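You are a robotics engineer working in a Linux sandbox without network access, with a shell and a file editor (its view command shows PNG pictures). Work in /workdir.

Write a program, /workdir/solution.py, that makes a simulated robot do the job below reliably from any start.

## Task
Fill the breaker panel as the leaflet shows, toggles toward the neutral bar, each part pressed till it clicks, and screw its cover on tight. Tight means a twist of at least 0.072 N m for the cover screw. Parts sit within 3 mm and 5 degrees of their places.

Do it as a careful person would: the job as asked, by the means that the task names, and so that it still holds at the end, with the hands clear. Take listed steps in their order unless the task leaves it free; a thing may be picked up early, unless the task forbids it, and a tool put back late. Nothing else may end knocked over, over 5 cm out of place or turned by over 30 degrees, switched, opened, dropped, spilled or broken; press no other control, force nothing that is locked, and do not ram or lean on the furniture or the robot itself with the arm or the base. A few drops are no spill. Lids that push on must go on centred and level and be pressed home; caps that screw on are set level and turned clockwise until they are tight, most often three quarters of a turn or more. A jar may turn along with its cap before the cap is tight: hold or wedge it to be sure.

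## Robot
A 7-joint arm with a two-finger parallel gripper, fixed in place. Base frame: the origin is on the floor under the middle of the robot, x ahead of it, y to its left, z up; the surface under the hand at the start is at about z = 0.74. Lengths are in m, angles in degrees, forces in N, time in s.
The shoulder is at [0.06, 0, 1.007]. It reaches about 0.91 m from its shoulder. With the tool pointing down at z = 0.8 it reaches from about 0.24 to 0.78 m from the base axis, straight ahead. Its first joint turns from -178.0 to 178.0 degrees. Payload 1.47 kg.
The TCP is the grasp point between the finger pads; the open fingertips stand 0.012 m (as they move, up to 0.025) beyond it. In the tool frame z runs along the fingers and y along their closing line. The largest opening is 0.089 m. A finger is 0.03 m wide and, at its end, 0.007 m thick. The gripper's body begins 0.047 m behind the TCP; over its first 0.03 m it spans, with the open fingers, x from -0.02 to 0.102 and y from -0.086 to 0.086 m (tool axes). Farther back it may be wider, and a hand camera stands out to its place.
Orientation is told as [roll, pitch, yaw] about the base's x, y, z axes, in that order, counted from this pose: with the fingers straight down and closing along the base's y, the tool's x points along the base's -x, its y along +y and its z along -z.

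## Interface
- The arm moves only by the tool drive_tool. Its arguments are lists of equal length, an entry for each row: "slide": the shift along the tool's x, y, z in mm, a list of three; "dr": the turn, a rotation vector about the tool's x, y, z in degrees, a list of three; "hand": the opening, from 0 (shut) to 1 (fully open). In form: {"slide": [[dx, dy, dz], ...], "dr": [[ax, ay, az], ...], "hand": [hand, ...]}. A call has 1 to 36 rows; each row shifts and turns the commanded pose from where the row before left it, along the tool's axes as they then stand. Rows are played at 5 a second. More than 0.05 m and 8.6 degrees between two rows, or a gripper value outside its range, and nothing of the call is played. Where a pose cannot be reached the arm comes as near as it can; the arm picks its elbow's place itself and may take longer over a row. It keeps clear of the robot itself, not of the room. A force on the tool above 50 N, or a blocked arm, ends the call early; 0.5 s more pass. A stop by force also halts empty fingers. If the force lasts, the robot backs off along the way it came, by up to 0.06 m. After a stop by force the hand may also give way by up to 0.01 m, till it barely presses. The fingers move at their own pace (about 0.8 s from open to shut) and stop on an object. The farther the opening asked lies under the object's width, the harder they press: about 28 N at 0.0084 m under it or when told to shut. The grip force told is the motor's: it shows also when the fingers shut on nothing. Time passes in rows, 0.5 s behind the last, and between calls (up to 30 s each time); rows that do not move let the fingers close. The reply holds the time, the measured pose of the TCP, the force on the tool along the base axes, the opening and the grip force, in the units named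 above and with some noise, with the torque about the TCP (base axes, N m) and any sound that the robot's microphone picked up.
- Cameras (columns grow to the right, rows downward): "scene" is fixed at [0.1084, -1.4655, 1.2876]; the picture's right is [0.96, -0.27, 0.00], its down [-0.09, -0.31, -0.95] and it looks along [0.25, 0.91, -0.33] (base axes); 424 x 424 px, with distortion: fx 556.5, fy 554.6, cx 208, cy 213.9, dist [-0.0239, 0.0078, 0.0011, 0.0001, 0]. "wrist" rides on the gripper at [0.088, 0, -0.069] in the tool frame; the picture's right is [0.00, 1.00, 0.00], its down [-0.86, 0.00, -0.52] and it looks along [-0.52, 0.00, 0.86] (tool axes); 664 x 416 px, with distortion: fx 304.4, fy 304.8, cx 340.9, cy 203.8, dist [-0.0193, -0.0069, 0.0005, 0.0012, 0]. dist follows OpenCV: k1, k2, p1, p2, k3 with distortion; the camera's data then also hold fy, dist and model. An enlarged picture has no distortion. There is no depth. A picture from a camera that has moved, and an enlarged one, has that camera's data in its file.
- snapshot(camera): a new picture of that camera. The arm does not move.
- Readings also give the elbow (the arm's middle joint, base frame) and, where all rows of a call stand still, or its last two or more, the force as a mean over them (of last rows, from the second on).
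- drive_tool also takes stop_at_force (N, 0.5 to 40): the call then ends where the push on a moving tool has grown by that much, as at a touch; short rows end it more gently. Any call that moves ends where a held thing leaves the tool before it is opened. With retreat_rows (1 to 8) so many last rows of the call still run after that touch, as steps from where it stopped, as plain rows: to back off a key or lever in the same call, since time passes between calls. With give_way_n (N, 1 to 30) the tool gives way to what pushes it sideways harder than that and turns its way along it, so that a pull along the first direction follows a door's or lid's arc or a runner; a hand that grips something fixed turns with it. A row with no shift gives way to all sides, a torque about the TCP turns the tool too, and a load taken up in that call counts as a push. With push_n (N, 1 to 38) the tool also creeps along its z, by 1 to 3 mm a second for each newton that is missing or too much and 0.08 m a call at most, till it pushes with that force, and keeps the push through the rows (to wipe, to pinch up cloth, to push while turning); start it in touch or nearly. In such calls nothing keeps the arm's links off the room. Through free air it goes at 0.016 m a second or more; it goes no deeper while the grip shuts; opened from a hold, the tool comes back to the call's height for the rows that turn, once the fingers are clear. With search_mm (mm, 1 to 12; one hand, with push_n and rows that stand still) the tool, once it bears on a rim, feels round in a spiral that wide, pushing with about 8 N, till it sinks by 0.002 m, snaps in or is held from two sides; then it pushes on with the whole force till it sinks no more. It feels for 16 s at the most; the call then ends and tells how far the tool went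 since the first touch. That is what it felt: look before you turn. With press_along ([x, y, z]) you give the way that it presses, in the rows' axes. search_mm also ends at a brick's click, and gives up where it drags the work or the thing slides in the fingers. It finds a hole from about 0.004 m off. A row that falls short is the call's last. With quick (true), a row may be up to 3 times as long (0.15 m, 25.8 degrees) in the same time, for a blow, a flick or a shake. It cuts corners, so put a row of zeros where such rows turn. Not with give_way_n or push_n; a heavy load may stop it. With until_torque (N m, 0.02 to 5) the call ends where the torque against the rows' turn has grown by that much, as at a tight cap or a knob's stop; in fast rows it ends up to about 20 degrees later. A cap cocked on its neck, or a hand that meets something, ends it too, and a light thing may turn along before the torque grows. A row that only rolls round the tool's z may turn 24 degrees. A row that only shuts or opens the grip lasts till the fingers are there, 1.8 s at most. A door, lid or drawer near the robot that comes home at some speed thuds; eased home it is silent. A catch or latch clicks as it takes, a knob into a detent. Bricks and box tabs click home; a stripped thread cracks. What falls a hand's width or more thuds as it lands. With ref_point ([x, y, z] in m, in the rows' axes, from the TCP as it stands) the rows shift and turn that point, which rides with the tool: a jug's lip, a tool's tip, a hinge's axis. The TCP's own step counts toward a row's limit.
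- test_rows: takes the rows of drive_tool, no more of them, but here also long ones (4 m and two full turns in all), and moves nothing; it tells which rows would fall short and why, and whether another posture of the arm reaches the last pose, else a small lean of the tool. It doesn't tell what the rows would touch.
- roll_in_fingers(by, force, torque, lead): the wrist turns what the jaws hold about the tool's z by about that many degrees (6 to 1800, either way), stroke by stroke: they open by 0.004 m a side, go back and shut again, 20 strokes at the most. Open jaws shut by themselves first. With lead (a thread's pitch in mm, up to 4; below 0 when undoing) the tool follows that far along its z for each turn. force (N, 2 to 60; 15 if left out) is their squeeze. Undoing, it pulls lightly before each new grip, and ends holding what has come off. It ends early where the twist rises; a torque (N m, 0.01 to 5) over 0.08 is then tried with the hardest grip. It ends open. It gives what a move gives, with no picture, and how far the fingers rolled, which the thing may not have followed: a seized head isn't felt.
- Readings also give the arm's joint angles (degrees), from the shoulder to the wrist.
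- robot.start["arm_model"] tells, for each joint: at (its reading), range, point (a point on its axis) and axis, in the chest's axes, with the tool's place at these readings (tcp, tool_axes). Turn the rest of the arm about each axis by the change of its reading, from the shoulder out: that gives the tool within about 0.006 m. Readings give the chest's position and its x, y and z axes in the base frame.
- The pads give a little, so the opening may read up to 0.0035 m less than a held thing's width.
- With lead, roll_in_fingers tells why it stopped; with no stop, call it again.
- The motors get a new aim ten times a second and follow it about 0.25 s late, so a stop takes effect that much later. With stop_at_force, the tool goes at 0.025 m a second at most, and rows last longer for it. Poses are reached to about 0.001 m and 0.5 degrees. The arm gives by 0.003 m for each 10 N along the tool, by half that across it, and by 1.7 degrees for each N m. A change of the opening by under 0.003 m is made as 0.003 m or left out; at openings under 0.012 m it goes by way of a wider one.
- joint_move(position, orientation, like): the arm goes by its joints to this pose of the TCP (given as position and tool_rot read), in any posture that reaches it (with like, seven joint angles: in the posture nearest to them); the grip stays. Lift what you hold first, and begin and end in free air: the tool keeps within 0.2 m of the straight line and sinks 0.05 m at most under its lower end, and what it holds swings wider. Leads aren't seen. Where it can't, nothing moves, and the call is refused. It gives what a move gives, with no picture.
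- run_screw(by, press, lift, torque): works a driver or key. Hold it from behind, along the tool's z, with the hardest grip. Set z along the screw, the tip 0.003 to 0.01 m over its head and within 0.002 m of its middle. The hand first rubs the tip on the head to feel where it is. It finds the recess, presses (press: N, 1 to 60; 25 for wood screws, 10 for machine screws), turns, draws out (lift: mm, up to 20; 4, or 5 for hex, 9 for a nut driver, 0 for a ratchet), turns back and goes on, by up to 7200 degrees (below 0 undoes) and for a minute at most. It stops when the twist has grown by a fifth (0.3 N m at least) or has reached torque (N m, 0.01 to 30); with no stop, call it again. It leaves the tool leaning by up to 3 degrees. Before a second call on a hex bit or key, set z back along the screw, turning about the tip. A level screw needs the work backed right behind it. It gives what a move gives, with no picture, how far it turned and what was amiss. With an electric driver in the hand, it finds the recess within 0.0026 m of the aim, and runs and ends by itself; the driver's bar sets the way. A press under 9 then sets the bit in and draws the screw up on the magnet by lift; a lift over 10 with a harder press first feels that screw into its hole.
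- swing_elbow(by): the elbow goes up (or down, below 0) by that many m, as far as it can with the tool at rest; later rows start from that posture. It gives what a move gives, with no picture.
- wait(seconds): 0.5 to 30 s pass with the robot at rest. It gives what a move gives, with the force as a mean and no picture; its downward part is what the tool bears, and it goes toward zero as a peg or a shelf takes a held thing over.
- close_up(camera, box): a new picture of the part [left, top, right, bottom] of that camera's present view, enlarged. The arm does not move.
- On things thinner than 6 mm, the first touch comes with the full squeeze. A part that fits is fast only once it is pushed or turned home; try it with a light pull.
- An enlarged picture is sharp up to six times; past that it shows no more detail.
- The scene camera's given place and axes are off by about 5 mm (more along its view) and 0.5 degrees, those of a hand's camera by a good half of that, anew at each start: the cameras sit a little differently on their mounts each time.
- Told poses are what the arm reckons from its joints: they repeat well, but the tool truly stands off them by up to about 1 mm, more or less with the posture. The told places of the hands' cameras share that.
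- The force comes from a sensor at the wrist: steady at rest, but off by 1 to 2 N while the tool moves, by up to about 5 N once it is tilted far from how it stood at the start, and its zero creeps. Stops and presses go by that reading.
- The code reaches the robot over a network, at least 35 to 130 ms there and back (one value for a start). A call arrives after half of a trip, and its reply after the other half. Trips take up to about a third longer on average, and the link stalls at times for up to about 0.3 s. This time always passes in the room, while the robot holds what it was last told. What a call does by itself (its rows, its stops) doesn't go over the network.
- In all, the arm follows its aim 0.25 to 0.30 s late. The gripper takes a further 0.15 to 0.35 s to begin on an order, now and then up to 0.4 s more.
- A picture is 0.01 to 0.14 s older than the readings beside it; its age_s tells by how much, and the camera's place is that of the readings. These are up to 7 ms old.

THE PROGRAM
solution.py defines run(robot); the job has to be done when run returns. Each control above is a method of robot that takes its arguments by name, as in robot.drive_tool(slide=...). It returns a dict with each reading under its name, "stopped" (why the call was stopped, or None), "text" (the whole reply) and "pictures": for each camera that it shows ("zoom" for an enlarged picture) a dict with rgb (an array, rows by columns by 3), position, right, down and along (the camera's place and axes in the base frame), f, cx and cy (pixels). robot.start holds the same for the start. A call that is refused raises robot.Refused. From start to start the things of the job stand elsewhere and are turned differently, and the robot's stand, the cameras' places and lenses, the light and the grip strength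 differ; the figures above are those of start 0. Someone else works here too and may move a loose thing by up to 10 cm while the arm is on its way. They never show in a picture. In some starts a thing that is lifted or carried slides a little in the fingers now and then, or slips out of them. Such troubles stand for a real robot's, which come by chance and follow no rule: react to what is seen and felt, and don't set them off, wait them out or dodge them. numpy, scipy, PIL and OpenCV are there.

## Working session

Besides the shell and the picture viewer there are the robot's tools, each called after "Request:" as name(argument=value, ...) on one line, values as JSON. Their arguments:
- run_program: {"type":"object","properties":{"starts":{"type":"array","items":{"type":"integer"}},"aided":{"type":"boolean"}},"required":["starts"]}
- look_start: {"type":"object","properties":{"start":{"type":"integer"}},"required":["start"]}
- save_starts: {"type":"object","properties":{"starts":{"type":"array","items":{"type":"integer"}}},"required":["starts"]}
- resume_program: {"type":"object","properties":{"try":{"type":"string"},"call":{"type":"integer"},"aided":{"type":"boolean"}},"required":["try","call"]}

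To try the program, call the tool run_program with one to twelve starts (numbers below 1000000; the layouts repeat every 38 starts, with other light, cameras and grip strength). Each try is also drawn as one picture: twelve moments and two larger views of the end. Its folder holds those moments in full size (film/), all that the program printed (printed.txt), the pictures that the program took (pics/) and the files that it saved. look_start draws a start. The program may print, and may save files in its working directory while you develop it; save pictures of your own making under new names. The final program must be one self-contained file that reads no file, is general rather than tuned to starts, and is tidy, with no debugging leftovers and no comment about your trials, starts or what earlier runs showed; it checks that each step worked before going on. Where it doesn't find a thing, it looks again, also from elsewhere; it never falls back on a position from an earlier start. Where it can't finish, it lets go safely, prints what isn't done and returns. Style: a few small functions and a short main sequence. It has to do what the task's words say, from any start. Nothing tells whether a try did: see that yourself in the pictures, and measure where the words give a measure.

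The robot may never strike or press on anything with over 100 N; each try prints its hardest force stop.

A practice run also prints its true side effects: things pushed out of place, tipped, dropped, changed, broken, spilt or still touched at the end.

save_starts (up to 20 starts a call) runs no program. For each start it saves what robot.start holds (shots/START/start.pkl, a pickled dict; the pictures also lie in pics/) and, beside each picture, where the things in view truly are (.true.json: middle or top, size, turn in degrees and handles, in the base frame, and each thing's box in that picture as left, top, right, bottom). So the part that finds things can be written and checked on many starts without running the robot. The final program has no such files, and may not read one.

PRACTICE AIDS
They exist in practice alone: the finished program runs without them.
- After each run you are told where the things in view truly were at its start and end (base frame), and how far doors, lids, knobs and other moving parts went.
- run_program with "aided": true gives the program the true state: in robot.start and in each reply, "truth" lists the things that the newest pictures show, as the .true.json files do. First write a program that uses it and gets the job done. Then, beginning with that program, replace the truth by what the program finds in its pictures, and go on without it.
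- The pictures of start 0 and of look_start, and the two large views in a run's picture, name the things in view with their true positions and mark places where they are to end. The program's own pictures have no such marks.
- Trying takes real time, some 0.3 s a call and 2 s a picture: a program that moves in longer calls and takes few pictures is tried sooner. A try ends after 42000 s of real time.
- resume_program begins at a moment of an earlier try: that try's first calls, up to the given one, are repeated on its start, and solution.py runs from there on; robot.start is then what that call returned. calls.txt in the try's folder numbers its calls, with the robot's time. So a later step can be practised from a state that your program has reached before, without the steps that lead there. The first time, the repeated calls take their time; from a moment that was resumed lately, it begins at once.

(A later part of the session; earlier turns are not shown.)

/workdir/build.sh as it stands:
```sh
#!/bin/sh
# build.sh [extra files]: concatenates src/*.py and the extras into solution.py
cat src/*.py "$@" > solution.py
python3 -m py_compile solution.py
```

```bash
cd /workdir; cat src/g_job.py
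```

```text
# ---------------------------------------------------------------- the job

ATTEMPTS, TIGHT = 14, 0.072


def line_up(bench, place, marks=PANEL):
    """The tool's pose that puts the load at a place in the panel, as one picture of it and the marks shows."""
    arm, seen = bench.arm, Thing("panel", marks, bench.panel.pose)
    view = check_load(bench)
    if view is None:
        raise Trouble(f"the {arm.load.kind} part has shifted in the fingers")
    held = arm.load.moved(view.hand.pose)
    if is_reversed([view], held) or (held.shape is BAR and ripple(view, held) < 0.06):
        raise Trouble(f"the {held.kind} part is held the wrong way round")
    others = [thing for thing in bench.fixed if marks is PANEL or thing.shape is COVER] + [held]
    if fit(seen, [view], (0.5, 0.5, 0, 0, 0, 0.1), others, spans=(1.5, 0.8)) < 0.5:
        seen.pose = bench.panel.pose
    if marks is PANEL:
        bench.panel.pose = seen.pose
    return seen.pose @ place @ inv(arm.load.pose)


def press(arm, seat, clicks):
    """Presses down toward a seat step by step, yielding sideways; tells whether the load clicked.

    A neighbour that is nudged loose snaps back too, so the click counts only if all are there, or at full depth.
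    """
    arm.drive([shift(z=10) @ seat] * 2 + [shift(z=6) @ seat])
    for _ in range(14):
        stopped = arm.move(shift(*0.3 * arm.force[:2] * (arm.force[2] > 3), -4) @ arm.aim)
        if "snap" in arm.text and (arm.clicks >= clicks or arm.pose[2, 3] < seat[2, 3] + 1.1):
            arm.move(arm.pose)
            return True
        if stopped or (arm.force[2] > 10 and arm.pose[2, 3] > seat[2, 3] + 3.5):
            break
    return False


def press_home(bench, place, aside=0):
    """Lowers the load, that far aside at first, and presses it into its place till it clicks."""
    arm, kind = bench.arm, bench.arm.load.kind
    beside = shift(0, aside, 14) @ place
    carry(bench, bench.panel.pose @ beside)
    if arm.move(line_up(bench, beside), 5, stop_at_force=5):
        raise Trouble(f"something is in the way of the {kind} part")
    for x, y in ((0, 0), (0.9, -0.5), (-0.9, -0.5), (0, -1.3), (0, 0.9), (1.5, 0), (-1.5, 0), (0, 0)):
        seat = line_up(bench, shift(x, y) @ place)
        if press(arm, seat, len(bench.fitted) + 1):
            bench.wanted.remove(kind)
            release(bench, bench.fixed).pose = bench.panel.pose @ place
            return
        arm.move(shift(z=14) @ seat, 10)
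    raise Trouble(f"the {kind} part did not click")


def press_row(bench):
    """Presses on the shoulders of the row's parts, one after the other, as long as one of them is not latched."""
    arm, grip = bench.arm, pinches([0, 0, 44.9], [1, 0, 0], 46, [0], angles=[0], rolls=[180])[0]
    for part in bench.fitted[1:]:
        if arm.clicks < len(bench.fitted):
            pose = part.pose @ grip.pose
            arm.grip(grip.width)
            bench.hover(pose, backed_off)
            if arm.move(shift(z=6) @ pose, 5, stop_at_force=5):
                raise Trouble(f"something is in the way to the {part.kind} part")
            arm.move(shift(z=-3) @ pose, 1, stop_at_force=5)
            arm.move(shift(z=-18) @ pose, 1, stop_at_force=38)
            arm.move(backed_off(pose), 10)


def clear_box(bench):
    """Takes any screw that lies in the box out onto the table."""
    for _ in range(4):
        bench.before = panel_views(bench)
        specks = screws_on(bench.before, [None] * 6, bench.panel, FLOOR + 0.5, [bench.panel])
        screw = next(filter(None, (inspect(bench, speck) for speck in specks)), None)
        if screw is None:
            if specks and bench.setbacks < ATTEMPTS - 4:
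                raise Trouble("something glints in the box")
            return
        bench.loose.append(screw)
        grip, goal = next_move(bench, screw)
        take(bench, screw, grip)
        put(bench, goal)
    raise Trouble("the box does not get empty")


def fit_bar(bench):
    fetch(bench, "bar")
    press_home(bench, shift(TROUGH, 0, 28))


def fit_breaker(bench, kind, y):
    fetch(bench, kind)
    press_home(bench, shift(0, y, SOCKET), aside=-3)


def fit_cover(bench):
    """Lowers the cover over the breakers till it lies on the rim."""
    arm, place = bench.arm, shift(z=RIM)
    fetch(bench, "cover")
    carry(bench, bench.panel.pose @ place)
    arm.move(shift(z=22) @ line_up(bench, place, ROW), 4, stop_at_force=5)
    for _ in range(5):
        seat = line_up(bench, place, ROW)
        arm.drive([shift(z=20) @ seat] * 2)
        arm.move(shift(z=-5) @ seat, 1.5, stop_at_force=8)
        if arm.pose[2, 3] < seat[2, 3] + 5:
            bench.wanted.remove("cover")
            release(bench, bench.fixed, play=6).pose = bench.panel.pose @ place
            return
        arm.move(shift(z=22) @ seat, 4)
    raise Trouble("the cover does not go over the breakers")


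def sink(arm, seat):
    """Feels round for a hole with the load's tip; tells whether it went in."""
    rings = [ring(radius, 0, n=n) for radius, n in ((0, 1), (0.9, 6), (1.7, 12))]
    for offset in np.vstack(rings):
        arm.drive([shift(*offset + 11 * UP) @ seat] * 2)
        arm.move(shift(*offset - 2 * UP) @ seat, 1, stop_at_force=2.5)
        if seat[2, 3] + 1.5 < arm.pose[2, 3] < seat[2, 3] + 5:
            arm.move(shift(z=-3) @ arm.pose, 1, stop_at_force=4)
        if arm.pose[2, 3] < seat[2, 3] + 3.5:
            return True
        arm.move(shift(*offset + 11 * UP) @ seat)
    return False


def has_screw(bench, y):
    """Whether a screw stands in the hole at y."""
    screw = Thing("screw", SCREW, bench.panel.pose @ shift(0, y, LID + 5.5))
    quality = refit(screw, bench.look_twice(screw.pose[:3, 3], 25, 150, 30), (1, 1, 2.5, 0, 0, 0), bench.fixed)
    x, off, z = at(inv(bench.panel.pose), screw.pose[:3, 3]) - [0, y, LID + 2]
    return quality > 0.8 and np.hypot(x, off) < 2.5 and z < 9


def set_screw(bench, y):
    """Stands a screw in the hole at y."""
    arm = bench.arm
    if not bench.setbacks:
        bench.before = panel_views(bench)
    fetch(bench, "screw")
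    places = [shift(0, y, LID + 7) @ turn(z=angle - np.sign(y) * 90) for angle in (0, 20, -20, 40, -40)]
    place = next((place for place in places if has_access(
        bench, bench.panel.pose @ place, FITTING[SCREW][0], bench.obstacles(), 1)), places[0])
    carry(bench, bench.panel.pose @ place)
    arm.move(shift(z=15) @ line_up(bench, place, ROW), 5, stop_at_force=4)
    if not sink(arm, line_up(bench, place, ROW)):
        raise Trouble("the screw does not go into its hole")
    release(bench, [], play=6)
    if not has_screw(bench, y):
        raise Trouble("the screw does not stand in its hole")


def stroke(arm, centre, aside, swing, pace, **stop):
    """Turns a head clockwise by pace a row, held aside of the pads' middle; tells whether it soon stood the torque."""
    def arc(first, last, step=8):
        angles = np.linspace(first, last, 2 + int(abs(last - first) / step))
        return [spun(centre, angle) @ shift(aside) for angle in angles]

    arm.drive(arc(0, swing))
    arm.grip(0)
    if abs(arm.width - 9) > 2:
        raise Trouble("the fingers missed the screw's head")
    first, stopped = arm.pose, arm.drive(arc(swing, -swing, pace), **stop)
    turned = gap(first, arm.pose)[1]
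    held = "torque grew" in (stopped or "") and abs(arm.width - 9) < 2 and turned < 33
    arm.grip(15)
    arm.drive(arc(swing - turned, 0))
    return held


def straddle(bench, y):
    """Sets the fingertips on the cover round the screw at y; gives the pose that centres them, and x's outward sign."""
    arm, hole = bench.arm, bench.panel.pose @ shift(0, y, LID + tip_reach(9))
    side = np.sign(hole[:2, 1] @ hole[:2, 3])
    centre, outward = hole @ turn(z=90 * side) @ turn(x=180), side * np.sign(y)
    beside = centre @ shift(11 * outward)
    arm.grip(15)
    bench.hover(beside, backed_off)
    if arm.move(shift(z=4) @ beside, 4, stop_at_force=4):
        raise Trouble("something is in the way to the screw")
    arm.move(shift(z=-4) @ beside, 1, stop_at_force=2)
    centre[2, 3] = arm.pose[2, 3]
    return centre, outward


def head_height(arm, centre, outward):
    """Feels with one fingertip how far the top of a straddled head stands over the cover."""
    over = centre @ shift(5 * outward, 11)
    arm.move(shift(z=14) @ arm.aim)
    arm.drive([shift(z=14) @ over] * 2)
    arm.move(shift(z=-2) @ over, 1, stop_at_force=2)
    return arm.pose[2, 3] - centre[2, 3]


def tighten(bench, y):
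    """Runs the screw at y down in long strokes that pass beside the breakers, and tightens it in short, slow ones."""
    arm = bench.arm
    if not has_screw(bench, y):
        set_screw(bench, y)
    centre, outward = straddle(bench, y)
    for _ in range(45):
        if (all(stroke(arm, centre, 11 * outward, 49, 8, until_torque=TIGHT) for _ in range(2))
                and any(stroke(arm, centre, 3 * outward, 15, 2, until_torque=TIGHT) for _ in range(6))):
            break
    else:
        raise Trouble("the screw does not get tight")
    # The wrist springs back at a stop, so the last strokes have none: they turn on till the fingers slip.
    for _ in range(10):
        stroke(arm, centre, 3 * outward, 15, 1)
    height = head_height(arm, centre, outward)
    arm.move(backed_off(arm.aim), 10)
    if not 2.5 < height < 5.3:
        raise Trouble("the screw's head does not lie on the cover")


def begin(bench):
    find_panel(bench)
    survey(bench)


def persist(bench, step, *arguments):
    """Does a step; after each trouble it gets the hand clear, looks at the table anew and tries again."""
    for attempt in range(ATTEMPTS):
        bench.setbacks = attempt
        try:
            if attempt and bench.table:
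                recover(bench)
                survey(bench)
            step(bench, *arguments)
            return True
        except (Trouble, bench.robot.Refused) as trouble:
            print(f"Trouble: {trouble}.")
    return False


def withdraw(bench):
    """Sets down what is held and takes the hand up."""
    for _ in range(2):
        with contextlib.suppress(Trouble, bench.robot.Refused):
            recover(bench)
            bench.arm.move(bench.arm.raised(bench.arm.aim, 150), 10, stop_at_force=10)
            return


STEPS = [("looking round", begin), ("clearing the box", clear_box), ("the neutral bar", fit_bar),
         *[(f"part {n + 1} of the row", fit_breaker, LEAFLET_ORDER[n], y) for n, y in enumerate(SLOTS)],
         ("pressing the row home", press_row), ("the cover", fit_cover),
         ("setting the left screw", set_screw, POST), ("setting the right screw", set_screw, -POST),
         ("tightening the left screw", tighten, POST), ("tightening the right screw", tighten, -POST)]


def run(robot):
    bench, left = Bench(robot), list(STEPS)
    while left and persist(bench, *left[0][1:]):
        left.pop(0)
    withdraw(bench)
    print("Not done: " + "; ".join(step[0] for step in left) if left else "The panel is filled and closed.")
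```

```bash
cd /workdir; cat src/f_handling.py
```

```text
# ---------------------------------------------------------------- taking and putting down

PLAY, HOVER, STEEPEST = 12.0, 75.0, 77.0
Grip = collections.namedtuple("Grip", "pose width flaw play", defaults=[PLAY])
SIGHT = unit([-88, 0, 85])


def pinches(middle, across, width, depths, sides=(0,), angles=range(0, 360, 15), rolls=(0, 180), flaw=0):
    """Tool poses in a thing's frame that close across it; the first depth and the first side are the best."""
    axes = frame(middle, across, -UP if across[2] == 0 else [1, 0, 0])
    return [Grip(axes @ turn(y=angle) @ turn(z=roll) @ shift(side, 0, depth - tip_reach(width)), width,
                 flaw + abs(depth - depths[0]) + abs(side - sides[0]) / 2)
            for depth, side, angle, roll in itertools.product(depths, sides, angles, rolls)]


# The grips by which the parts are fitted.
FITTING = {BAR: pinches([0, 0, 0], [1, 0, 0], 12, [0], angles=[0]),
           **dict.fromkeys([BREAKER, BLANK], pinches([0, 0, 53], [1, 0, 0], 38, [7], [5], angles=[0], rolls=[180])),
           COVER: pinches([HANDLE, 0, 12], [1, 0, 0], 12, [3], angles=[0]),
           SCREW: pinches([0, 0, 0], [0, 1, 0], 9, [3], [12.5], angles=[-80], rolls=[180])}


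def is_sound(shape, grip):
    """Whether both pads bear on the thing, and nothing else of the hand comes near it."""
    hand, tip = hand_shape(grip.width + 6), tip_reach(grip.width)
    for side in (1 - grip.width / 2, grip.width / 2 - 1):
        pad = [[x, side, tip - back] for x in range(-14, 15, 2) for back in range(1, 30, 2)]
        if 4 * np.sum(shape.distance(at(grip.pose, pad)) < 0) < 45:
            return False
    return min(shape.distance(at(grip.pose, hand.points)).min(),
               hand.distance(at(inv(grip.pose), shape.points)).min()) > 1.4


def scoops(bench, screw, margin):
    """Grips of a lying screw with the fingertips just off what it lies on; it turns to fit as they shut."""
    ends, reach = at(screw.pose, [[0, 0, 0], [0, 0, -15]]), tip_reach(9)
    tilts = [(pitch, 0) for pitch in range(-32, 33, 8)] + list(itertools.product((0, 16, -16), (12, -12)))
    for spin, (pitch, lean) in itertools.product(square_spins(bench), tilts):
        axes = shift(*ends[0]) @ turn(z=spin) @ DOWN @ turn(y=pitch) @ turn(x=lean)
        spread, askew = at(inv(axes) @ screw.pose, SCREW.corners)[:, 1], abs(axes[:3, 1] @ screw.pose[:3, 2])
        opening = round(np.ptp(spread) + 5)
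        for side, rise in itertools.product(np.arange(-13.5, 14, 1.5), (0, 2, 5)):
            pose = axes @ shift(side, (spread.max() + spread.min()) / 2, -reach)
            pose = pose @ shift(z=(screw.lowest + rise - hand_at(pose, opening).lowest) / pose[2, 2])
            x, _, z = at(inv(pose), ends).T
            head, tip = np.minimum(15 - np.abs(x), reach - z)
            hold = min(head, tip + 2 if askew > 0.75 else 4, 4)
            if hold >= 1.5:
                flaw = 6 * (4 - hold) + 8 * askew + abs(lean) / 3 + abs(side) / 10 + bench.rng.uniform(0, 3)
                yield Grip(inv(screw.pose) @ shift(z=margin + 0.1) @ pose, 9, flaw, opening - 9)


def square_spins(bench):
    """Headings all round, among them those that are square to the panel."""
    return heading(bench.panel.pose[:3, 0]) + np.arange(0, 360, 15)


@functools.lru_cache(maxsize=None)
def grips_for(shape):
    """All the ways to hold a thing of that shape."""
    if shape is COVER:
        grips = (pinches([HANDLE, 0, 12], [1, 0, 0], 12, (6, 2, -2, -5), (0, 8, -8))
                 + pinches([HANDLE, 0, 12], [0, 1, 0], 48, (6, 2, -2, -5), (0, 6, -6), flaw=10))
    elif shape is BAR:
        shape = Shape(BAR.solids[:1])
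        grips = [grip._replace(flaw=grip.flaw + 20 * (grip.pose[1, :3] @ SIGHT) ** 8)
                 for y in (0, 15, -15, 30, -30) for across, width in (([1, 0, 0], 12), ([0, 0, 1], 16))
                 for grip in pinches([0, y, 0], across, width, (3, -1, -5, -9), flaw=abs(y) / 5)]
    else:
        grips = (pinches([0, 0, 26], [1, 0, 0], 72, (7, 2, -2, -6), (0, 7, -7))
                 + pinches([0, 0, 53], [1, 0, 0], 38, (6, 1, -3, -7), (0, 5, -5, 10, -10), flaw=15)
                 + pinches([12, 0, 30], [0, 0, 1], 60, (7, 2, -2, -6), (0, 6, -6, 12, -12), flaw=20))
        for x, z in ((0, 50), (22, 25), (-22, 25), (0, 15)):
            grips += pinches([x, 0, z], [0, 1, 0], 24, (8, 0), flaw=25)
    grips = [grip for grip in grips if is_sound(shape, grip)]
    return grips + [grip._replace(flaw=grip.flaw + 30, play=6) for grip in grips]


def slant(pose):
    """How far the tool is tilted from straight down."""
    return np.degrees(np.arccos(np.clip(-pose[2, 2], -1, 1)))


def backed_off(pose):
    return pose @ shift(z=-HOVER)


def lifted(pose):
    return shift(z=HOVER) @ pose


def has_access(bench, place, grip, obstacles, margin):
    """Whether the hand can work by a grip on a thing at a place, with the ways to it from behind and above free."""
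    pose, kinematics = place @ grip.pose, bench.arm.kinematics
    shut = hand_at(pose, grip.width)
    if shut.lowest < TABLE + 1.4 or clearance(shut, obstacles, margin, table=False) < margin:
        return False
    ways = between(backed_off(pose), pose, 19)[::-1] + between(pose, lifted(pose), 25)
    if any(clearance(hand_at(stop, grip.width + grip.play), obstacles, margin, table=False) < margin for stop in ways):
        return False
    joints = kinematics.posture(pose)
    return (joints is not None and clearance(kinematics.wrist(joints), obstacles) > 15
            and all(kinematics.follow(stop, joints) is not None
                    for stop in (backed_off(pose), lifted(pose), shift(z=-8) @ pose)))


def usable(bench, thing, grips, rest, margin):
    """The grips, the best first, by which a thing can be taken as it lies and be put down as rest lies."""
    slants = np.array([[slant(lying.pose @ grip.pose) for lying in (thing, rest)] for grip in grips])
    whims = bench.rng.uniform(0, 6 * max(0, bench.setbacks - 1), len(grips))
    for n in np.argsort([grip.flaw for grip in grips] + (slants ** 2).sum(1) / 200 + whims):
        if (slants[n].max() < STEEPEST and hand_at(rest.pose @ grips[n].pose, grips[n].width).lowest > TABLE + 1.4
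                and has_access(bench, thing.pose, grips[n], bench.obstacles(thing), margin)):
            yield grips[n]


def free_places(bench, thing):
    """Open places on the table: roomy, near, away from the table's edge and not beyond the panel, if may be."""
    places = Chart(shift(z=TABLE + 2), (150, 700), (-600, 600), 20).points.reshape(-1, 3)
    room = np.min([other.shape.distance(at(inv(other.pose), places)) for other in bench.obstacles(thing)], 0)
    edge = inset(bench.table, places)
    reach = np.linalg.norm((places - bench.arm.kinematics.points[0])[:, :2], axis=1)
    back = inv(bench.panel.pose)
    beyond = PANEL.screen(at(back, places), at(back, [*thing.middle[:2], TABLE + 2])) > 0
    cost = (np.abs(reach - 450) / 6 + np.linalg.norm(places - thing.middle, axis=1) / 15
            - np.minimum(room, 90) - np.minimum(edge, 150) / 2 + 40 * beyond)
    cost[np.minimum(room, edge) < min(thing.shape.radius + 5, 105)] = np.inf
    for _ in range(8):
        if np.isfinite(cost.min()):
            place = places[cost.argmin()]
            cost[np.linalg.norm(places - place, axis=1) < 60] = np.inf
            yield place - 2 * UP


def stagings(bench, thing, grip, rest):
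    """Where a thing held by a grip can be put down turned by rest."""
    others = bench.obstacles(thing)
    for place in free_places(bench, thing):
        outward = unit((place - bench.arm.kinematics.points[0]) * [1, 1, 0])
        staged = [resting(thing.kind, turn(z=angle) @ rest, place) for angle in range(0, 360, 30)]
        for goal in sorted(staged, key=lambda goal: -outward @ (goal.pose @ grip.pose)[:3, :3] @ [1, 0, 3]):
            if (not bench.arm.kinematics.is_cramped(backed_off(goal.pose @ grip.pose))
                    and clearance(goal, others, 5, table=False) >= 5 and inset(bench.table, goal.corners).min() > -10
                    and has_access(bench, goal.pose, grip._replace(play=PLAY), others, 10)):
                yield goal


def next_rests(thing):
    """How a thing is to be put down next on its way to standing upright."""
    if thing.shape is BAR and abs(thing.pose[2, 1]) < 0.5 and thing.pose[2, 2] < 0.5:
        return ON_SIDE
    return UPRIGHT


def ways_on(bench, thing, margin):
    """Grips that bring a thing nearer to its place, each with the rest that follows (None for the place)."""
    if thing.stray and thing.shape is not COVER:
        return
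    if thing.pose[2, 2] > 0.5 or thing.shape is SCREW:
        yield from ((grip, None) for grip in usable(bench, thing, FITTING[thing.shape], thing, margin))
        return
    yield from ways_over(bench, thing, next_rests(thing), margin)


def is_on_head(thing):
    return thing.shape is SCREW and thing.pose[2, 2] < -0.8


def settled(thing):
    """A thing as it will lie once it is let go."""
    if thing.shape is not SCREW:
        return thing
    return resting("screw", turn(z=heading(thing.pose[:3, 2])) @ LYING, [*thing.middle[:2], TABLE])


def ways_over(bench, thing, rests, margin):
    """The best few grips that take a thing over into each of the rests."""
    grips = list(scoops(bench, thing, margin)) if thing.shape is SCREW else grips_for(thing.shape)
    for rest in rests:
        after = resting(thing.kind, rest, TABLE * UP)
        for grip in itertools.islice(usable(bench, thing, grips, after, margin), 6):
            yield grip, rest


def ways_out(bench, thing):
    """The best level shifts of a thing with their merits: not blocked, and ending in reach with room round it."""
    probes = np.vstack([ring(thing.shape.radius + more, z) for more, z in ((3, 1), (9, 1), (12, 8), (22, 8), (32, 8))])
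    middle, obstacles = thing.middle, bench.obstacles(thing)

    def merit(way):
        block = min(clearance(thing.moved(shift(*way * k / 8 + 2 * UP)), obstacles, 0) for k in range(1, 9))
        room = np.sum(~hidden(middle + way + probes, middle + way, obstacles))
        return room + 8 * block - np.linalg.norm(way) / 10 - 0.7 * bench.arm.kinematics.beyond(middle + way)

    ways = np.vstack([ring(length, 0) for length in (10, 18, 30, 50, 80)])
    ways = ways[~hidden(middle + ways, middle, obstacles)]
    return sorted(zip(map(merit, ways), ways), key=lambda pair: -pair[0])[:20]


def sweeps(bench, thing):
    """Ways to move a thing with a fingertip behind it or on its top: merit, grip, shift and number of strokes."""
    centre = np.zeros(3) if thing.shape is SCREW else thing.shape.middle
    top = at(thing.pose, centre) + 200 * thing.shape.screen(centre[None], centre + 200 * thing.pose[2, :3])[0] * UP
    corners, height = thing.corners - thing.middle, 13 if is_on_head(thing) else 1.6
    kinematics = bench.arm.kinematics
    far, outward = kinematics.beyond(thing.middle), unit((thing.middle - kinematics.points[0]) * [1, 1, 0])
    lean = turn(*min(45, far / 2.7) * cross(outward, UP))
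    for (merit, way), spin, finger in itertools.product(ways_out(bench, thing), square_spins(bench), (0, 1, -1)):
        axes, ahead, width = lean @ turn(z=spin) @ DOWN, unit(way), 50 * abs(finger)
        half, along = np.array([15, 3.5 if finger else 7]), np.abs(ahead @ axes[:3, :2]) + 1e-6
        tool = shift(z=half @ np.abs(axes[2, :2])) @ axes @ shift(0, finger * (width / 2 + 3.5), -tip_reach(width))
        rear = ((corners + (corners[:, 2:] - corners[:, 2].min()) * lean[:3, 2] * [-1, -1, 0]) @ ahead).min()
        behind = [*thing.middle[:2], thing.lowest + height] + ahead * (rear - half @ along)
        for side, gap_left in itertools.product((0, 4, -4), (2, 0, -2)):
            pose = shift(*behind + side * cross(UP, ahead) - gap_left * ahead) @ tool
            yield merit + 8 + half[::-1] @ along - abs(side) + 2 * gap_left, Grip(pose, width, 0, 0), way, 1
        for back in range(-12, 13, 3):
            pose = shift(*top - back * np.sign(ahead @ axes[:3, 0]) * axes[:3, 0]) @ tool
            yield merit + min((half + [back, 0]) / along) / 2 - 5, Grip(pose, width, 0, 0), way, 3


def rake(arm, pose, legs):
    """Lowers the fingertip toward a pose before each leg of a level way, and lifts it after the last."""
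    if not arm.move(shift(z=10) @ pose, 5, stop_at_force=4):
        for leg in legs:
            arm.move(shift(z=pose[2, 3] - 4 - arm.aim[2, 3]) @ arm.aim, 1, stop_at_force=3)
            arm.move(shift(*leg) @ arm.aim, 3, stop_at_force=15)
    arm.move(shift(z=12) @ arm.aim)


def sweep(bench, thing):
    """Moves a thing that can't be gripped toward the open."""
    arm, others = bench.arm, bench.obstacles(thing)
    for _, grip, way, strokes in sorted(sweeps(bench, thing), key=lambda option: bench.rng.uniform(0, 5) - option[0]):
        if all(has_access(bench, shift(*way * share), grip, others, 1.0) for share in (0, 1, 0.7, 0.4, 0.2)):
            arm.grip(grip.width)
            bench.hover(grip.pose, lifted)
            for _ in range(strokes):
                rake(arm, grip.pose, [way - UP] if strokes > 1 else [5 * unit(way), way - 5 * unit(way)])
            arm.move(lifted(arm.aim), 10)
            return


def next_move(bench, thing):
    """The grip to take a thing by, and where to put it down if it can't go to its place yet."""
    aside, margins = sorted(KINDS[thing.kind].rests, key=lambda rest: -rest[2, :3] @ thing.pose[2, :3]), (5, 1.2)
    if thing.shape is SCREW:
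        aside, margins = [attitude(thing.pose)], (2.4, 1.4) * (thing.stray or not is_on_head(thing))
    awkward = []
    for grip, rest in itertools.chain(ways_on(bench, thing, 5), ways_on(bench, thing, 1.5),
                                      *[ways_over(bench, thing, aside, margin) for margin in margins]):
        if rest is None:
            return grip, None
        for goal in itertools.islice(stagings(bench, thing, grip, rest), 24):
            with bench.without(thing):
                if any(ways_on(bench, settled(goal), 5)):
                    if bench.arm.could_glide(thing.pose @ grip.pose, goal.pose @ grip.pose):
                        return grip, goal
                    awkward.append((grip, goal))
    if awkward:
        return awkward[0]
    sweep(bench, thing)
    raise Trouble(f"the {thing.kind} part could not be gripped where it lay")


def locate(bench, known, kind):
    """The handiest of the known parts of a kind, as it lies now."""
    if kind == "screw":
        known.sort(key=lambda thing: thing.stray)
    else:
        known = sorted(known, key=lambda t: np.linalg.norm(t.middle[:2]) - 1000 * t.pose[2, 2] - 3000 * t.stray)[:1]
    for old in known:
        thing = old if old.stray and kind != "screw" else inspect(bench, old)
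        bench.loose.remove(old)
        if thing:
            doubles = [other for other in known if np.linalg.norm(other.middle - thing.middle) < 20]
            bench.loose = [other for other in bench.loose if other not in doubles] + [thing]
            return thing
    raise Trouble(f"no {kind} part is in sight")


def take(bench, thing, grip):
    """Checks a thing's place from just behind the grip, and grips it."""
    arm, others = bench.arm, bench.obstacles(thing)
    arm.grip(grip.width + grip.play)
    bench.hover(thing.pose @ grip.pose, backed_off)
    view = bench.picture(thing.middle, thing.shape.radius + 10)
    slack = 1.5 if thing.shape is SCREW else 4
    if not thing.stray and refit(thing, [view], (slack, slack, 0, 0, 0, 3), others) < 0.45:
        raise Trouble(f"the {thing.kind} part is not where it was")
    pose = thing.pose @ grip.pose
    if arm.move(shift(z=2 * (thing.shape is SCREW)) @ pose, 5, stop_at_force=5):
        raise Trouble(f"something is in the way to the {thing.kind} part")
    if thing.shape is SCREW:
        arm.move(shift(z=-5) @ pose, 1, stop_at_force=2)
    arm.grip(0)
    scooped = thing.shape is SCREW and grip.flaw > 0
    if not (3.5 < arm.width < 19 if scooped else abs(arm.width - grip.width) < (5.5 if thing.stray else 3)):
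        raise Trouble(f"the fingers missed the {thing.kind} part")
    bench.loose.remove(thing)
    arm.load = Thing(thing.kind, thing.shape, inv(grip.pose))
    goals = itertools.chain([thing], stagings(bench, thing, grip, attitude(thing.pose)))
    bench.ways_back = itertools.cycle(goal.pose @ grip.pose for goal in goals)


def carry(bench, goal):
    """Takes the load over its goal."""
    arm = bench.arm
    pose = goal @ inv(arm.load.pose)
    if not arm.glide([pose, backed_off(pose)], bench.obstacles()):
        arm.move(lifted(arm.aim), 15)
        bench.hover(pose, lifted)


def check_load(bench):
    """Sees how the load sits in the fingers; gives that view, or None if it has shifted too far."""
    arm = bench.arm
    view = bench.picture(at(arm.pose, arm.load.middle), arm.load.shape.radius + 25)
    held = arm.load.moved(view.hand.pose)
    slack = (0, 0.3, 2.1, 0, 2, 0) if held.shape is SCREW else (4, 1, 4, 0, 6, 0)
    if refit(held, [view], slack, axes=view.hand.pose) < 0.55:
        return None
    arm.load = held.moved(inv(view.hand.pose))
    return view


def release(bench, things, play=PLAY):
    """Opens the fingers, notes the load among the things, and backs off."""
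    arm = bench.arm
    things.append(arm.load.moved(arm.pose))
    arm.load = None
    arm.grip(arm.width + play)
    if arm.move(backed_off(arm.aim), 15):
        arm.move(lifted(arm.aim), 10)
    return things[-1]


def put(bench, goal):
    """Sets the load down on the table, also if it has shifted in the fingers."""
    arm = bench.arm
    carry(bench, goal.pose)
    seen = goal.shape is SCREW or check_load(bench)
    pose = goal.pose @ inv(arm.load.pose)
    early = arm.move(shift(z=18 if goal.shape is SCREW else 10) @ pose, 5, stop_at_force=5)
    arm.move(shift(z=-3) @ pose, 1, stop_at_force=2.5)
    thing = release(bench, bench.loose)
    if early or not seen:
        raise Trouble(f"the {goal.kind} part did not come down as it should")
    thing.pose = goal.pose
    return thing


def fetch(bench, kind):
    """Gets a part into the hand as it is to be fitted, by way of the table as often as that takes."""
    thing = locate(bench, [thing for thing in bench.loose if thing.kind == kind], kind)
    for _ in range(5):
        grip, goal = next_move(bench, thing)
        take(bench, thing, grip)
        if goal is None:
            return
        unsure, thing = thing.stray or thing.shape is SCREW, put(bench, goal)
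        if unsure:
            thing = locate(bench, [thing], kind)
    raise Trouble(f"the {kind} part does not come upright")


def recover(bench):
    """Puts a load back where it was taken, or at a further call elsewhere, and gets the hand clear."""
    arm = bench.arm
    if arm.load:
        pose = next(bench.ways_back)
        arm.move(arm.raised(arm.aim, 110), 10)
        carry(bench, shift(z=35) @ pose @ arm.load.pose)
        arm.move(shift(z=-3) @ pose, 3, stop_at_force=3)
        release(bench, bench.loose)
    elif arm.pose[2, 3] < TABLE + 110:
        arm.grip(min(89, arm.width + PLAY))
        away = lifted if arm.kinematics.is_cramped(backed_off(arm.aim)) else backed_off
        arm.move(away(arm.aim), 10)
```

```bash
cd /workdir; cat src/d_arm.py src/e_bench.py; cat dev/full.py dev/F
```

```text
# ---------------------------------------------------------------- the arm

class Kinematics:
    """The arm's joints, from the model that the robot tells."""

    def __init__(self, start):
        model = start["arm_model"]
        chest = shift(*np.multiply(start["chest position"], 1000))
        chest[:3, :3] = np.transpose(start["chest axes"])
        self.zero = np.radians(model["at"])
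        self.low, self.high = np.radians(model["range"]).T + [[0.06], [-0.06]]
        self.high[3] -= 0.14  # With the elbow folded right up, the arm is in its own way.
        self.points = at(chest, np.multiply(model["point"], 1000))
        self.axes = np.array([unit(chest[:3, :3] @ axis) for axis in model["axis"]])
        self.tool = chest @ frame(np.multiply(model["tcp"], 1000), *model["tool_axes"][1:])

    def forward(self, joints):
        """The tool's pose, and a point and the direction of each joint's axis."""
        T, points, axes = np.eye(4), np.zeros((7, 3)), np.zeros((7, 3))
        for i, change in enumerate(joints - self.zero):
            points[i], axes[i] = at(T, self.points[i]), T[:3, :3] @ self.axes[i]
            T[:3, :3] = T[:3, :3] @ cv2.Rodrigues(self.axes[i] * change)[0]
            T[:3, 3] = points[i] - T[:3, :3] @ self.points[i]
        return T @ self.tool, points, axes

    def wrist(self, joints):
        return Thing("wrist", WRIST, shift(*self.forward(joints)[1][5]))

    def follow(self, goal, joints, relax=0):
        """The joint angles near the given ones that reach the goal, or None."""
        rest = joints
        for step in range(relax + 20):
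            T, points, axes = self.forward(joints)
            error = np.r_[(goal - T)[:3, 3] / 250, cv2.Rodrigues(goal[:3, :3] @ T[:3, :3].T)[0].ravel()]
            if step >= relax and np.abs(error).max() < 1e-3:
                return joints
            J = np.vstack([cross(axes, T[:3, 3] - points).T / 250, axes.T])
            back = J.T @ inv(J @ J.T + (2e-4 + 0.02 * error @ error) * np.eye(6))
            change = back @ error + (step < relax) * 0.4 * (np.eye(7) - back @ J) @ (rest - joints)
            joints = np.clip(joints + change / max(1, 2 * np.abs(change).max()), self.low, self.high)
        return None

    def span(self, pose):
        """The way from the shoulder to the wrist at a tool's pose."""
        return at(pose, [0, 0, -247]) - self.points[0]

    def is_cramped(self, pose):
        return np.linalg.norm(self.span(pose)) < 290

    def posture(self, goal):
        """Joint angles that reach the goal with the elbow up, or None."""
        wrist = self.span(goal)
        if np.linalg.norm(wrist) > 720:
            return None
        swing = np.arctan2(wrist[1], wrist[0])
        side = np.array([-np.sin(swing), np.cos(swing), 0])
        roll = np.arctan2(-goal[:3, 0] @ side, -goal[:3, 1] @ side)
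        for last in (roll, -roll) if abs(roll) > 2.2 else (roll,):
            joints = self.follow(goal, np.array([swing, 0, 0, 1.7, 0, 1.6, np.clip(last, -2.8, 2.8)]), relax=6)
            if joints is not None:
                return joints
        return None

    def beyond(self, place):
        """How far a place on the table lies beyond the easy reach of an upright tool."""
        return max(0.0, np.linalg.norm((place - self.points[0])[:2]) - 680)

    def eased(self, pose, share):
        """A tool's pose shifted by a share of its way up to an easy distance from the shoulder."""
        outward = pose[:3, 3] - self.points[0]
        return shift(*share * (450 * unit(outward * [1, 1, 0]) + 100 * UP - outward)) @ pose

    def ways_up(self, joints):
        """Ever longer series of postures that take the hand up and away from where a posture has it."""
        raised = [self.follow(self.eased(self.forward(joints)[0], share), joints) for share in (0.2, 0.5)]
        raised = [posture for posture in raised if posture is not None]
        tucked = np.array([joints[0], -0.3, 0, 1.5, 0, 1.8, joints[6]])
        return [[]] + [[posture] for posture in raised] + [raised[-1:] + [tucked]]


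def rows_through(start, poses):
    """The rows of drive_tool that lead through the poses, and the pose where they end."""
    rows = {"slide": [], "dr": []}
    for goal in poses:
        step = inv(start) @ goal
        rows["slide"].append(step[:3, 3].round(1).tolist())
        rows["dr"].append(rotvec(step).round(1).tolist())
        start = start @ shift(*rows["slide"][-1]) @ turn(*rows["dr"][-1])
    return rows, start


class Arm:
    """The robot's moves; aim is the commanded pose, pose the measured one, load a held thing in the tool frame."""

    def __init__(self, robot):
        self.robot, self.kinematics, self.load, self.clicks = robot, Kinematics(robot.start), None, 0
        self.read(robot.start)
        self.aim, self.opening = self.pose, self.width

    def listen(self, reply):
        """Counts the parts that are latched: one snaps as it takes, and pops as it comes loose."""
        sounds = "".join(line for line in reply["text"].splitlines() if line.startswith("heard"))
        self.clicks += sounds.count("snap") - sounds.count("pop")
        return reply

    def read(self, reply):
        self.pose = shift(*np.multiply(reply["position"], 1000))
        self.pose[:3, :3] = Rotation.from_euler("xyz", reply["tool_rot"], degrees=True).as_matrix() @ DOWN[:3, :3]
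        self.width, self.joints = 1000 * reply["grip_width"], np.radians(reply["joint angles"])
        self.force = np.array(reply.get("mean force", reply["force"]))
        self.stopped, self.text = reply["stopped"], self.listen(reply)["text"]
        if self.load and (self.width < 3 or "left the tool" in self.text):
            lost, self.load, self.aim = self.load, None, self.pose
            raise Trouble(f"the {lost.kind} part has slipped out")

    def drive(self, poses, **options):
        """Goes through the poses, a row for each; tells why it ended early, if it did."""
        for first in range(0, len(poses), 36):
            rows, self.aim = rows_through(self.aim, poses[first:first + 36])
            hand = [min(1.0, self.opening / 89)] * len(rows["dr"])
            self.read(self.robot.drive_tool(**rows, hand=hand, **options))
            if self.stopped or "out of reach" in self.text:
                self.aim = self.pose
                return self.stopped or "out of reach"
        return None

    def move(self, goal, step=30.0, **options):
        return self.drive(between(self.aim, goal, step), **options)

    def reaches(self, poses):
        """Whether the robot finds that it gets through the poses."""
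        rows, _ = rows_through(self.aim, poses[::-(len(poses) // 36 + 1)][::-1])
        return "every row is in reach" in self.robot.test_rows(**rows, hand=[0] * len(rows["dr"]))["text"]

    def grip(self, opening):
        self.opening = opening
        self.drive([self.aim] * 2)

    def jump(self, joints, splits=3):
        """Goes to a posture by the joints, in parts if the robot refuses the whole; tells whether it got there."""
        goal = self.kinematics.forward(joints)[0]
        angles = Rotation.from_matrix((goal @ DOWN)[:3, :3]).as_euler("xyz", degrees=True)
        try:
            self.read(self.robot.joint_move(position=(goal[:3, 3] / 1000).tolist(), orientation=angles.tolist(),
                                            like=np.degrees(joints).tolist()))
        except self.robot.Refused:
            return splits > 0 and self.jump((self.joints + joints) / 2, splits - 1) and self.jump(joints, splits - 1)
        self.aim = goal
        return self.arrived(goal)

    def arrived(self, goal):
        there = not self.stopped and np.hypot(*gap(self.pose, goal)) < 6
        if not there:
            self.aim = self.pose
        if self.stopped:
            raise Trouble(f"the arm was stopped: {self.stopped}")
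        return there

    def movers(self, pose):
        return [hand_at(pose, self.width)] + ([self.load.moved(pose)] if self.load else [])

    def lowest(self, pose):
        return min(mover.lowest for mover in self.movers(pose))

    def room(self, joints, obstacles):
        """All the gaps that the hand, its load and the wrist keep in a posture."""
        movers = self.movers(self.kinematics.forward(joints)[0]) + [self.kinematics.wrist(joints)]
        return np.array([gaps(mover, obstacles) for mover in movers])

    def passes(self, pose, obstacles):
        return all(clearance(mover, obstacles, 12) >= 12 for mover in self.movers(pose))

    def copes(self, joints, poses, obstacles=()):
        """Whether the arm gets through the poses from a posture, with its wrist clear."""
        for pose in poses:
            joints = self.kinematics.follow(pose, joints)
            if joints is None or clearance(self.kinematics.wrist(joints), obstacles) < 10:
                return False
        return True

    def way_is_clear(self, stops, obstacles):
        """Whether each gap stays wide on the way through some postures, or as wide as it is at an end."""
        margins = np.minimum(15, np.minimum(self.room(stops[0], obstacles), self.room(stops[-1], obstacles)) - 2)
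        for first, last in zip(stops, stops[1:]):
            count = 2 + int(np.abs(last - first) @ [20, 20, 10, 15, 8, 8, 4])
            if any((self.room(joints, obstacles) < margins).any() for joints in np.linspace(first, last, count)[1:]):
                return False
        return True

    def swing(self, joints, obstacles):
        """Goes to a posture by the joints, on the lowest way that is clear; tells whether it got there."""
        ways = itertools.product(*[enumerate(self.kinematics.ways_up(end)) for end in (self.joints, joints)])
        for (_, up), (_, down) in sorted(ways, key=lambda way: way[0][0] + way[1][0]):
            stops = up + down[::-1] + [joints]
            if self.way_is_clear([self.joints] + stops, obstacles) and all(self.jump(stop) for stop in stops):
                return True
        return False

    def raised(self, pose, level):
        """The tool's pose straight over a pose, with all that it moves that far over the table at least."""
        return shift(z=max(0, TABLE + level - self.lowest(pose))) @ pose

    def level_ways(self, start, goal, level):
        """Ways from over a pose to over the goal; they turn first, on the way or last, tilted or upright."""
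        short = (heading(goal[:3, 1]) - heading(start[:3, 1]) + 180) % 360 - 180
        first, last = self.raised(start, level), self.raised(goal, level)
        way = last[:3, 3] - first[:3, 3]
        for spin, (before, after) in itertools.product((short, short - np.copysign(360, short)),
                                                       ((0, 1), (0, 0), (1, 0))):
            begin, end = shift(*before * way) @ first, shift(*-after * way) @ last
            for turning in ((begin, end), (upright(begin), upright(end))):
                stops = [first, begin, *turning, end, last]
                yield [first] + [pose for a, b, angle in zip(stops, stops[1:], (0, 0, spin, 0, 0))
                                 if angle or max(gap(a, b)) > 0.1 for pose in between(a, b, 30, angle)]

    def could_glide(self, start, goal):
        """Whether the arm, once it is at a pose, has a low way from there to the goal."""
        joints = self.kinematics.posture(start)
        return any(self.copes(joints, way + [goal]) for way in self.level_ways(start, goal, 55))

    def over(self, way, obstacles):
        """A level way, raised wherever it has to pass over something."""
        rises = [next((z for z in (0, 15, 30, 45, 60, 80, 100, 150) if self.passes(shift(z=z) @ pose, obstacles)), 260)
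                 for pose in way]
        stops = [shift(z=z) @ pose for z, pose in zip(ndimage.maximum_filter1d(rises, 3), way)]
        return [pose for first, last in zip(stops[:1] + stops, stops) for pose in between(first, last, 36)]

    def glide(self, goals, obstacles):
        """Goes by rows to over the first of the goals, on a low way from which it gets to all; tells whether it did."""
        for level in (40, 100, 300):
            ways = [self.over(way, obstacles) for way in self.level_ways(self.aim, goals[0], level)
                    if self.copes(self.joints, way + goals)]
            for way in sorted(ways, key=lambda way: sum(self.lowest(pose) - TABLE - 30 for pose in way)):
                if (all(self.passes(pose, obstacles) for pose in way)
                        and self.copes(self.joints, way + goals, obstacles) and self.reaches(way + goals)):
                    self.drive(between(self.aim, way[0], 15) + way)
                    return self.arrived(way[-1]) and self.copes(self.joints, goals, obstacles)
        return False

    def travel(self, joints, obstacles):
        """Takes the tool to where a posture has it."""
        if self.swing(joints, obstacles):
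            return
        goal = self.kinematics.forward(joints)[0]
        if self.glide([goal], obstacles):
            self.move(goal)
            return
        if not self.glide([upright(self.raised(self.aim, 150))], obstacles):
            self.move(upright(self.kinematics.eased(self.aim, 0.6)), 10, stop_at_force=10)
        if not self.swing(joints, obstacles):
            raise Trouble("no clear way for the arm")


# ---------------------------------------------------------------- looking

STAND = Thing("stand", Shape([cuboid((-200, 150), 130, (700, 750)), cuboid((-30, 150), 90, (750, 1060))]), np.eye(4))


class Bench:
    """The arm, its camera, and all that is known to be on the table."""

    def __init__(self, robot):
        self.robot, self.arm, self.fix, self.rng = robot, Arm(robot), np.eye(4), np.random.default_rng(0)
        self.lens = robot.start["pictures"]["wrist"]
        self.mounts = [inv(self.arm.pose) @ told_pose(self.lens)]
        self.panel, self.before, self.table, self.fixed, self.loose = None, None, None, [STAND], []
        self.wanted, self.surveys, self.ways_back, self.setbacks = ["cover", *LEAFLET_ORDER, "bar"], 0, None, 0

    @property
    def mount(self):
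        """The camera's told pose in the tool frame."""
        return np.mean(self.mounts, axis=0)

    @property
    def fitted(self):
        return [thing for thing in self.fixed if thing.shape in (BAR, BREAKER, BLANK)]

    def obstacles(self, but=None):
        return [thing for thing in self.fixed + self.loose if thing is not but]

    @contextlib.contextmanager
    def without(self, thing):
        loose, self.loose = self.loose, [other for other in self.loose if other is not thing]
        try:
            yield
        finally:
            self.loose = loose

    def hover(self, pose, away):
        """Goes to the place away from a pose, in a posture from which the arm gets to the pose."""
        kinematics = self.arm.kinematics
        joints = kinematics.posture(pose)
        joints = None if joints is None else kinematics.follow(away(pose), joints)
        if joints is None:
            raise Trouble("the place is out of reach")
        self.arm.travel(joints, self.obstacles())

    def picture(self, target=None, half=None):
        """A picture of all that lies within half of the target, or of the whole view."""
        size = np.array(self.lens["rgb"].shape[1::-1])
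        low, high = np.zeros(2), size
        if target is not None:
            seen = at(inv(self.arm.pose @ self.mount @ self.fix), target)
            middle = self.lens["f"] * seen[:2] / seen[2] + [self.lens["cx"], self.lens["cy"]]
            span = size * np.clip(self.lens["f"] * half / seen[2] / size[1], 0.08, 0.5)
            low = np.clip(middle - span, 0, size - 2 * span)
            high = low + 2 * span
        box = np.r_[low, high].round().astype(int).tolist()
        picture = self.arm.listen(self.robot.close_up(camera="wrist", box=box))["pictures"]["zoom"]
        self.mounts.append(inv(self.arm.pose) @ told_pose(picture))
        return View(picture, self.fix, hand_at(told_pose(picture) @ inv(self.mount), self.arm.width))

    def viewpoints(self, target, distance, bearing, lean):
        """Tool poses that see the target in the free part of the picture, the best first.

        The camera sits on the side of the hand that bearing gives and looks down, leaning by lean toward the hand.
        """
        outward = turn(z=heading(target - self.arm.kinematics.points[0]))
        sight = self.mount @ turn(x=13) @ shift(z=distance)
        options = itertools.product((0, 12, -12, 24, 36, 48), (0, 20, -20, 45, -45, 90, -90, 180))
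        for tilt, spin in sorted(options, key=lambda option: 2 * abs(option[0]) + abs(option[1])):
            axes = outward @ turn(y=-tilt) @ inv(outward) @ turn(z=bearing + spin) @ turn(y=lean)
            yield shift(*target) @ axes @ frame([0, 0, 0], [-1, 0, 0], -UP) @ inv(sight)

    def look(self, target, half, distance, bearing=None, lean=0, aside=(0, 0, 0), past=()):
        """Takes the camera over the target, or that far aside of it, for a picture of it past some things."""
        bearing, mount = heading(self.arm.pose[:3, 0]) if bearing is None else bearing, self.mount
        poses = [pose for k in (1, 1.2, 1.5) for pose in self.viewpoints(target + aside, k * distance, bearing, lean)]
        for pose in sorted(poses, key=lambda pose: hidden(target[None], (pose @ mount)[:3, 3], past)[0]):
            joints = self.arm.kinematics.posture(pose)
            if joints is not None and joints[1] > -0.75 and self.arm.room(joints, self.obstacles()).min() > 25:
                self.arm.travel(joints, self.obstacles())
                return self.picture(target, half)
        raise Trouble("no place to look from")

    def look_twice(self, target, half, distance, lean=20):
        """Two pictures of the target from different sides."""
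        outward = heading(target - self.arm.kinematics.points[0])
        side = np.copysign(50, np.cross(turn(z=outward)[:3, 0], self.arm.pose[:3, 0])[2])
        return [self.look(target, half, distance, outward + angle, lean) for angle in (side, -side)]

    def look_round(self, target, half, distance):
        """Three pictures of the target from all round, a little otherwise each time."""
        outward = heading(target - self.arm.kinematics.points[0]) + self.rng.uniform(-15, 15)
        return [self.look(target, half, distance, outward + angle, lean, past=[self.panel])
                for angle, lean in ((75, 22), (0, -15), (-75, 22))]


def panel_views(bench):
    """Pictures of the panel from all round, always from the same places."""
    pose = bench.panel.pose
    bench.arm.grip(89)
    return [bench.look(at(pose, [0, 0, 20]), 125, distance, heading(pose[:3, 0]) + side, lean, aside * pose[:3, 1])
            for side, distance, lean, aside in ((90, 230, 28, 0), (0, 250, 0, 110), (0, 250, 0, -110),
                                                (0, 250, -22, 0), (-90, 330, -12, 0), (-90, 230, 28, 0))]


def find_panel(bench):
    """Finds the panel, and learns the camera's true place from several views of it."""
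    pose = panel_in(bench.picture())
    for bearing in (0, -45, 45):
        if pose is None:
            pose = panel_in(bench.look(at(turn(z=bearing), [520, 0, TABLE]), 400, 480, bearing))
    if pose is not None:
        pose = panel_in(bench.look(pose[:3, 3], 200, 400, heading(pose[:3, 0])))
    if pose is None:
        raise Trouble("the panel is not in sight")
    panel = bench.panel = Thing("panel", PANEL, pose)
    behind = Thing("leaflet", Shape([cuboid((200, 500), 330, (0, 280))]), pose)
    bench.fixed = [STAND, panel, behind]
    bench.before = panel_views(bench)
    if calibrate(panel, bench.before) > 0.8:
        raise Trouble("the views of the panel do not agree")
    views = (bench.look(at(pose, [200, y, 30]), 190, 400, heading(pose[:3, 0]), -20) for y in (20, 130, -130))
    bench.fixed[2] = next(filter(None, (leaflet_in(view, panel) for view in views)), behind)


def inspect(bench, old):
    """Looks closely at a loose thing, if there is one; gives it as it lies now, or None."""
    if old is None:
        return None
    others, reach = bench.obstacles(old), old.shape.radius + 60
    if old.shape is SCREW:
        views = (bench.look_round if old.stray or bench.setbacks else bench.look_twice)(old.middle, 45, 170)
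        known = [other for other in others if other.kind not in ("screw", "clutter")]
        return screw_near(views, old, bench.panel, known)
    if old.shape is BAR and abs(old.pose[2, 1]) > 0.99:
        return standing_bar(bench.look_round(old.middle, reach, 110 + 1.3 * reach), others, bench.table)
    view = bench.look(old.middle, reach, 110 + 1.3 * reach)
    thing = spot([view], old.kind, others, bench.table, near=old.middle)
    if thing and old.shape is BAR:
        thing = rolled_by_studs(view, thing, others)
    if thing and is_reversed([view], thing, others):
        thing.pose = thing.pose @ turn(z=180)
    if thing and not bench.setbacks and edge_quality([view], thing, others) > 0.6:
        return thing
    views = bench.look_round(old.middle, reach, 110 + 1.3 * reach)
    quality = fit(thing, views, ON_TABLE, others, (2, 1)) if thing else 0
    if thing and is_reversed(views, thing, others):
        thing.pose = thing.pose @ turn(z=180)
    stray = quality < 0.75 and fallen(views, [None] * 3, old.kind, others, old.middle, reach / 2)
    if stray and edge_quality(views, stray, others) > quality + 0.1:
        return stray
    return thing if quality > 0.5 else None


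def find_strays(bench, views, kinds):
    """Looks for missing parts in and on the panel, and wherever the views show something like them."""
    close, middle = panel_views(bench), at(bench.panel.pose, PANEL.middle)
    if "cover" not in bench.wanted:
        bench.loose += screws_on(close, bench.before, bench.panel, LID, bench.fixed)
    for kind in kinds:
        thing = fallen(close, bench.before, kind, bench.obstacles(), middle, 100 + KINDS[kind].shape.radius)
        if kind == "bar" and not thing:
            thing = inspect(bench, standing_bar(views, bench.obstacles(), bench.table))
        thing = thing or inspect(bench, spot(views, kind, bench.obstacles(), bench.table, least=0.7))
        bench.loose += filter(None, [thing])


def screws_by_clutter(bench, views):
    """The screws on the table, even those that lie so near other things that they pass for a part of them."""
    known, loose = bench.obstacles(), bench.loose
    bench.loose = loose + list(clutter_in(views, bench.panel, known, bench.table))
    screws = [inspect(bench, speck) for speck in screws_in(views, bench.panel, known, bench.table)]
    bench.loose = loose
    return filter(None, screws)


def survey(bench):
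    """Looks over the whole table, each time from other places, and notes what lies where."""
    pose, (far, aside) = bench.panel.pose, ((140, 0), (170, 50), (110, -50))[bench.surveys % 3]
    bench.surveys += 1
    bench.arm.grip(0)
    views = [bench.look(at(pose, [x, y + aside, 10]), 150, 420, heading(pose[:3, 0]))
             for x, y in ((-120, 350), (far, 350), (far, -30), (-120, -30), (-120, -410), (far, -410))]
    bench.table, bench.loose, missing = bench.table or table_in(views, bench.panel), [], []
    for kind in bench.wanted:
        thing = spot(views, kind, bench.obstacles(), bench.table, least=1.7 + 0.15 * min(bench.setbacks, 2))
        (bench.loose if thing else missing).append(thing or kind)
    if missing or not bench.wanted:
        find_strays(bench, views, missing)
    if not bench.wanted and bench.setbacks > 3:
        bench.loose += screws_by_clutter(bench, views)
    bench.loose += clutter_in(views, bench.panel, bench.obstacles(), bench.table)
    bench.loose += screws_in(views, bench.panel, bench.obstacles(), bench.table)
_run=run
def run(robot):
    global R; R=Rec(robot)
    _persist=persist
    def logged(b,step,*a):
        R.bench=b; log('STEP',step.__name__,*a); return _persist(b,step,*a)
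    globals()['persist']=logged
    try: _run(R)
    except Exception: log('CRASH',traceback.format_exc()); raise
    log('END','clicks',R.bench.arm.clicks); print('clicks',R.bench.arm.clicks)
#!/bin/sh
sed -E 's/stop_at_force/saf/; s/until_torque/ut/; s/ M\[[^]]*\]//; s/ J\[[^]]*\]//; s/: the force on the tool.*//' | cut -c1-${1:-150}
```

```bash
cd /workdir; ./build.sh dev/debug.py dev/full.py; cp -r src /tmp/src_062
```

```text
(no output)
```

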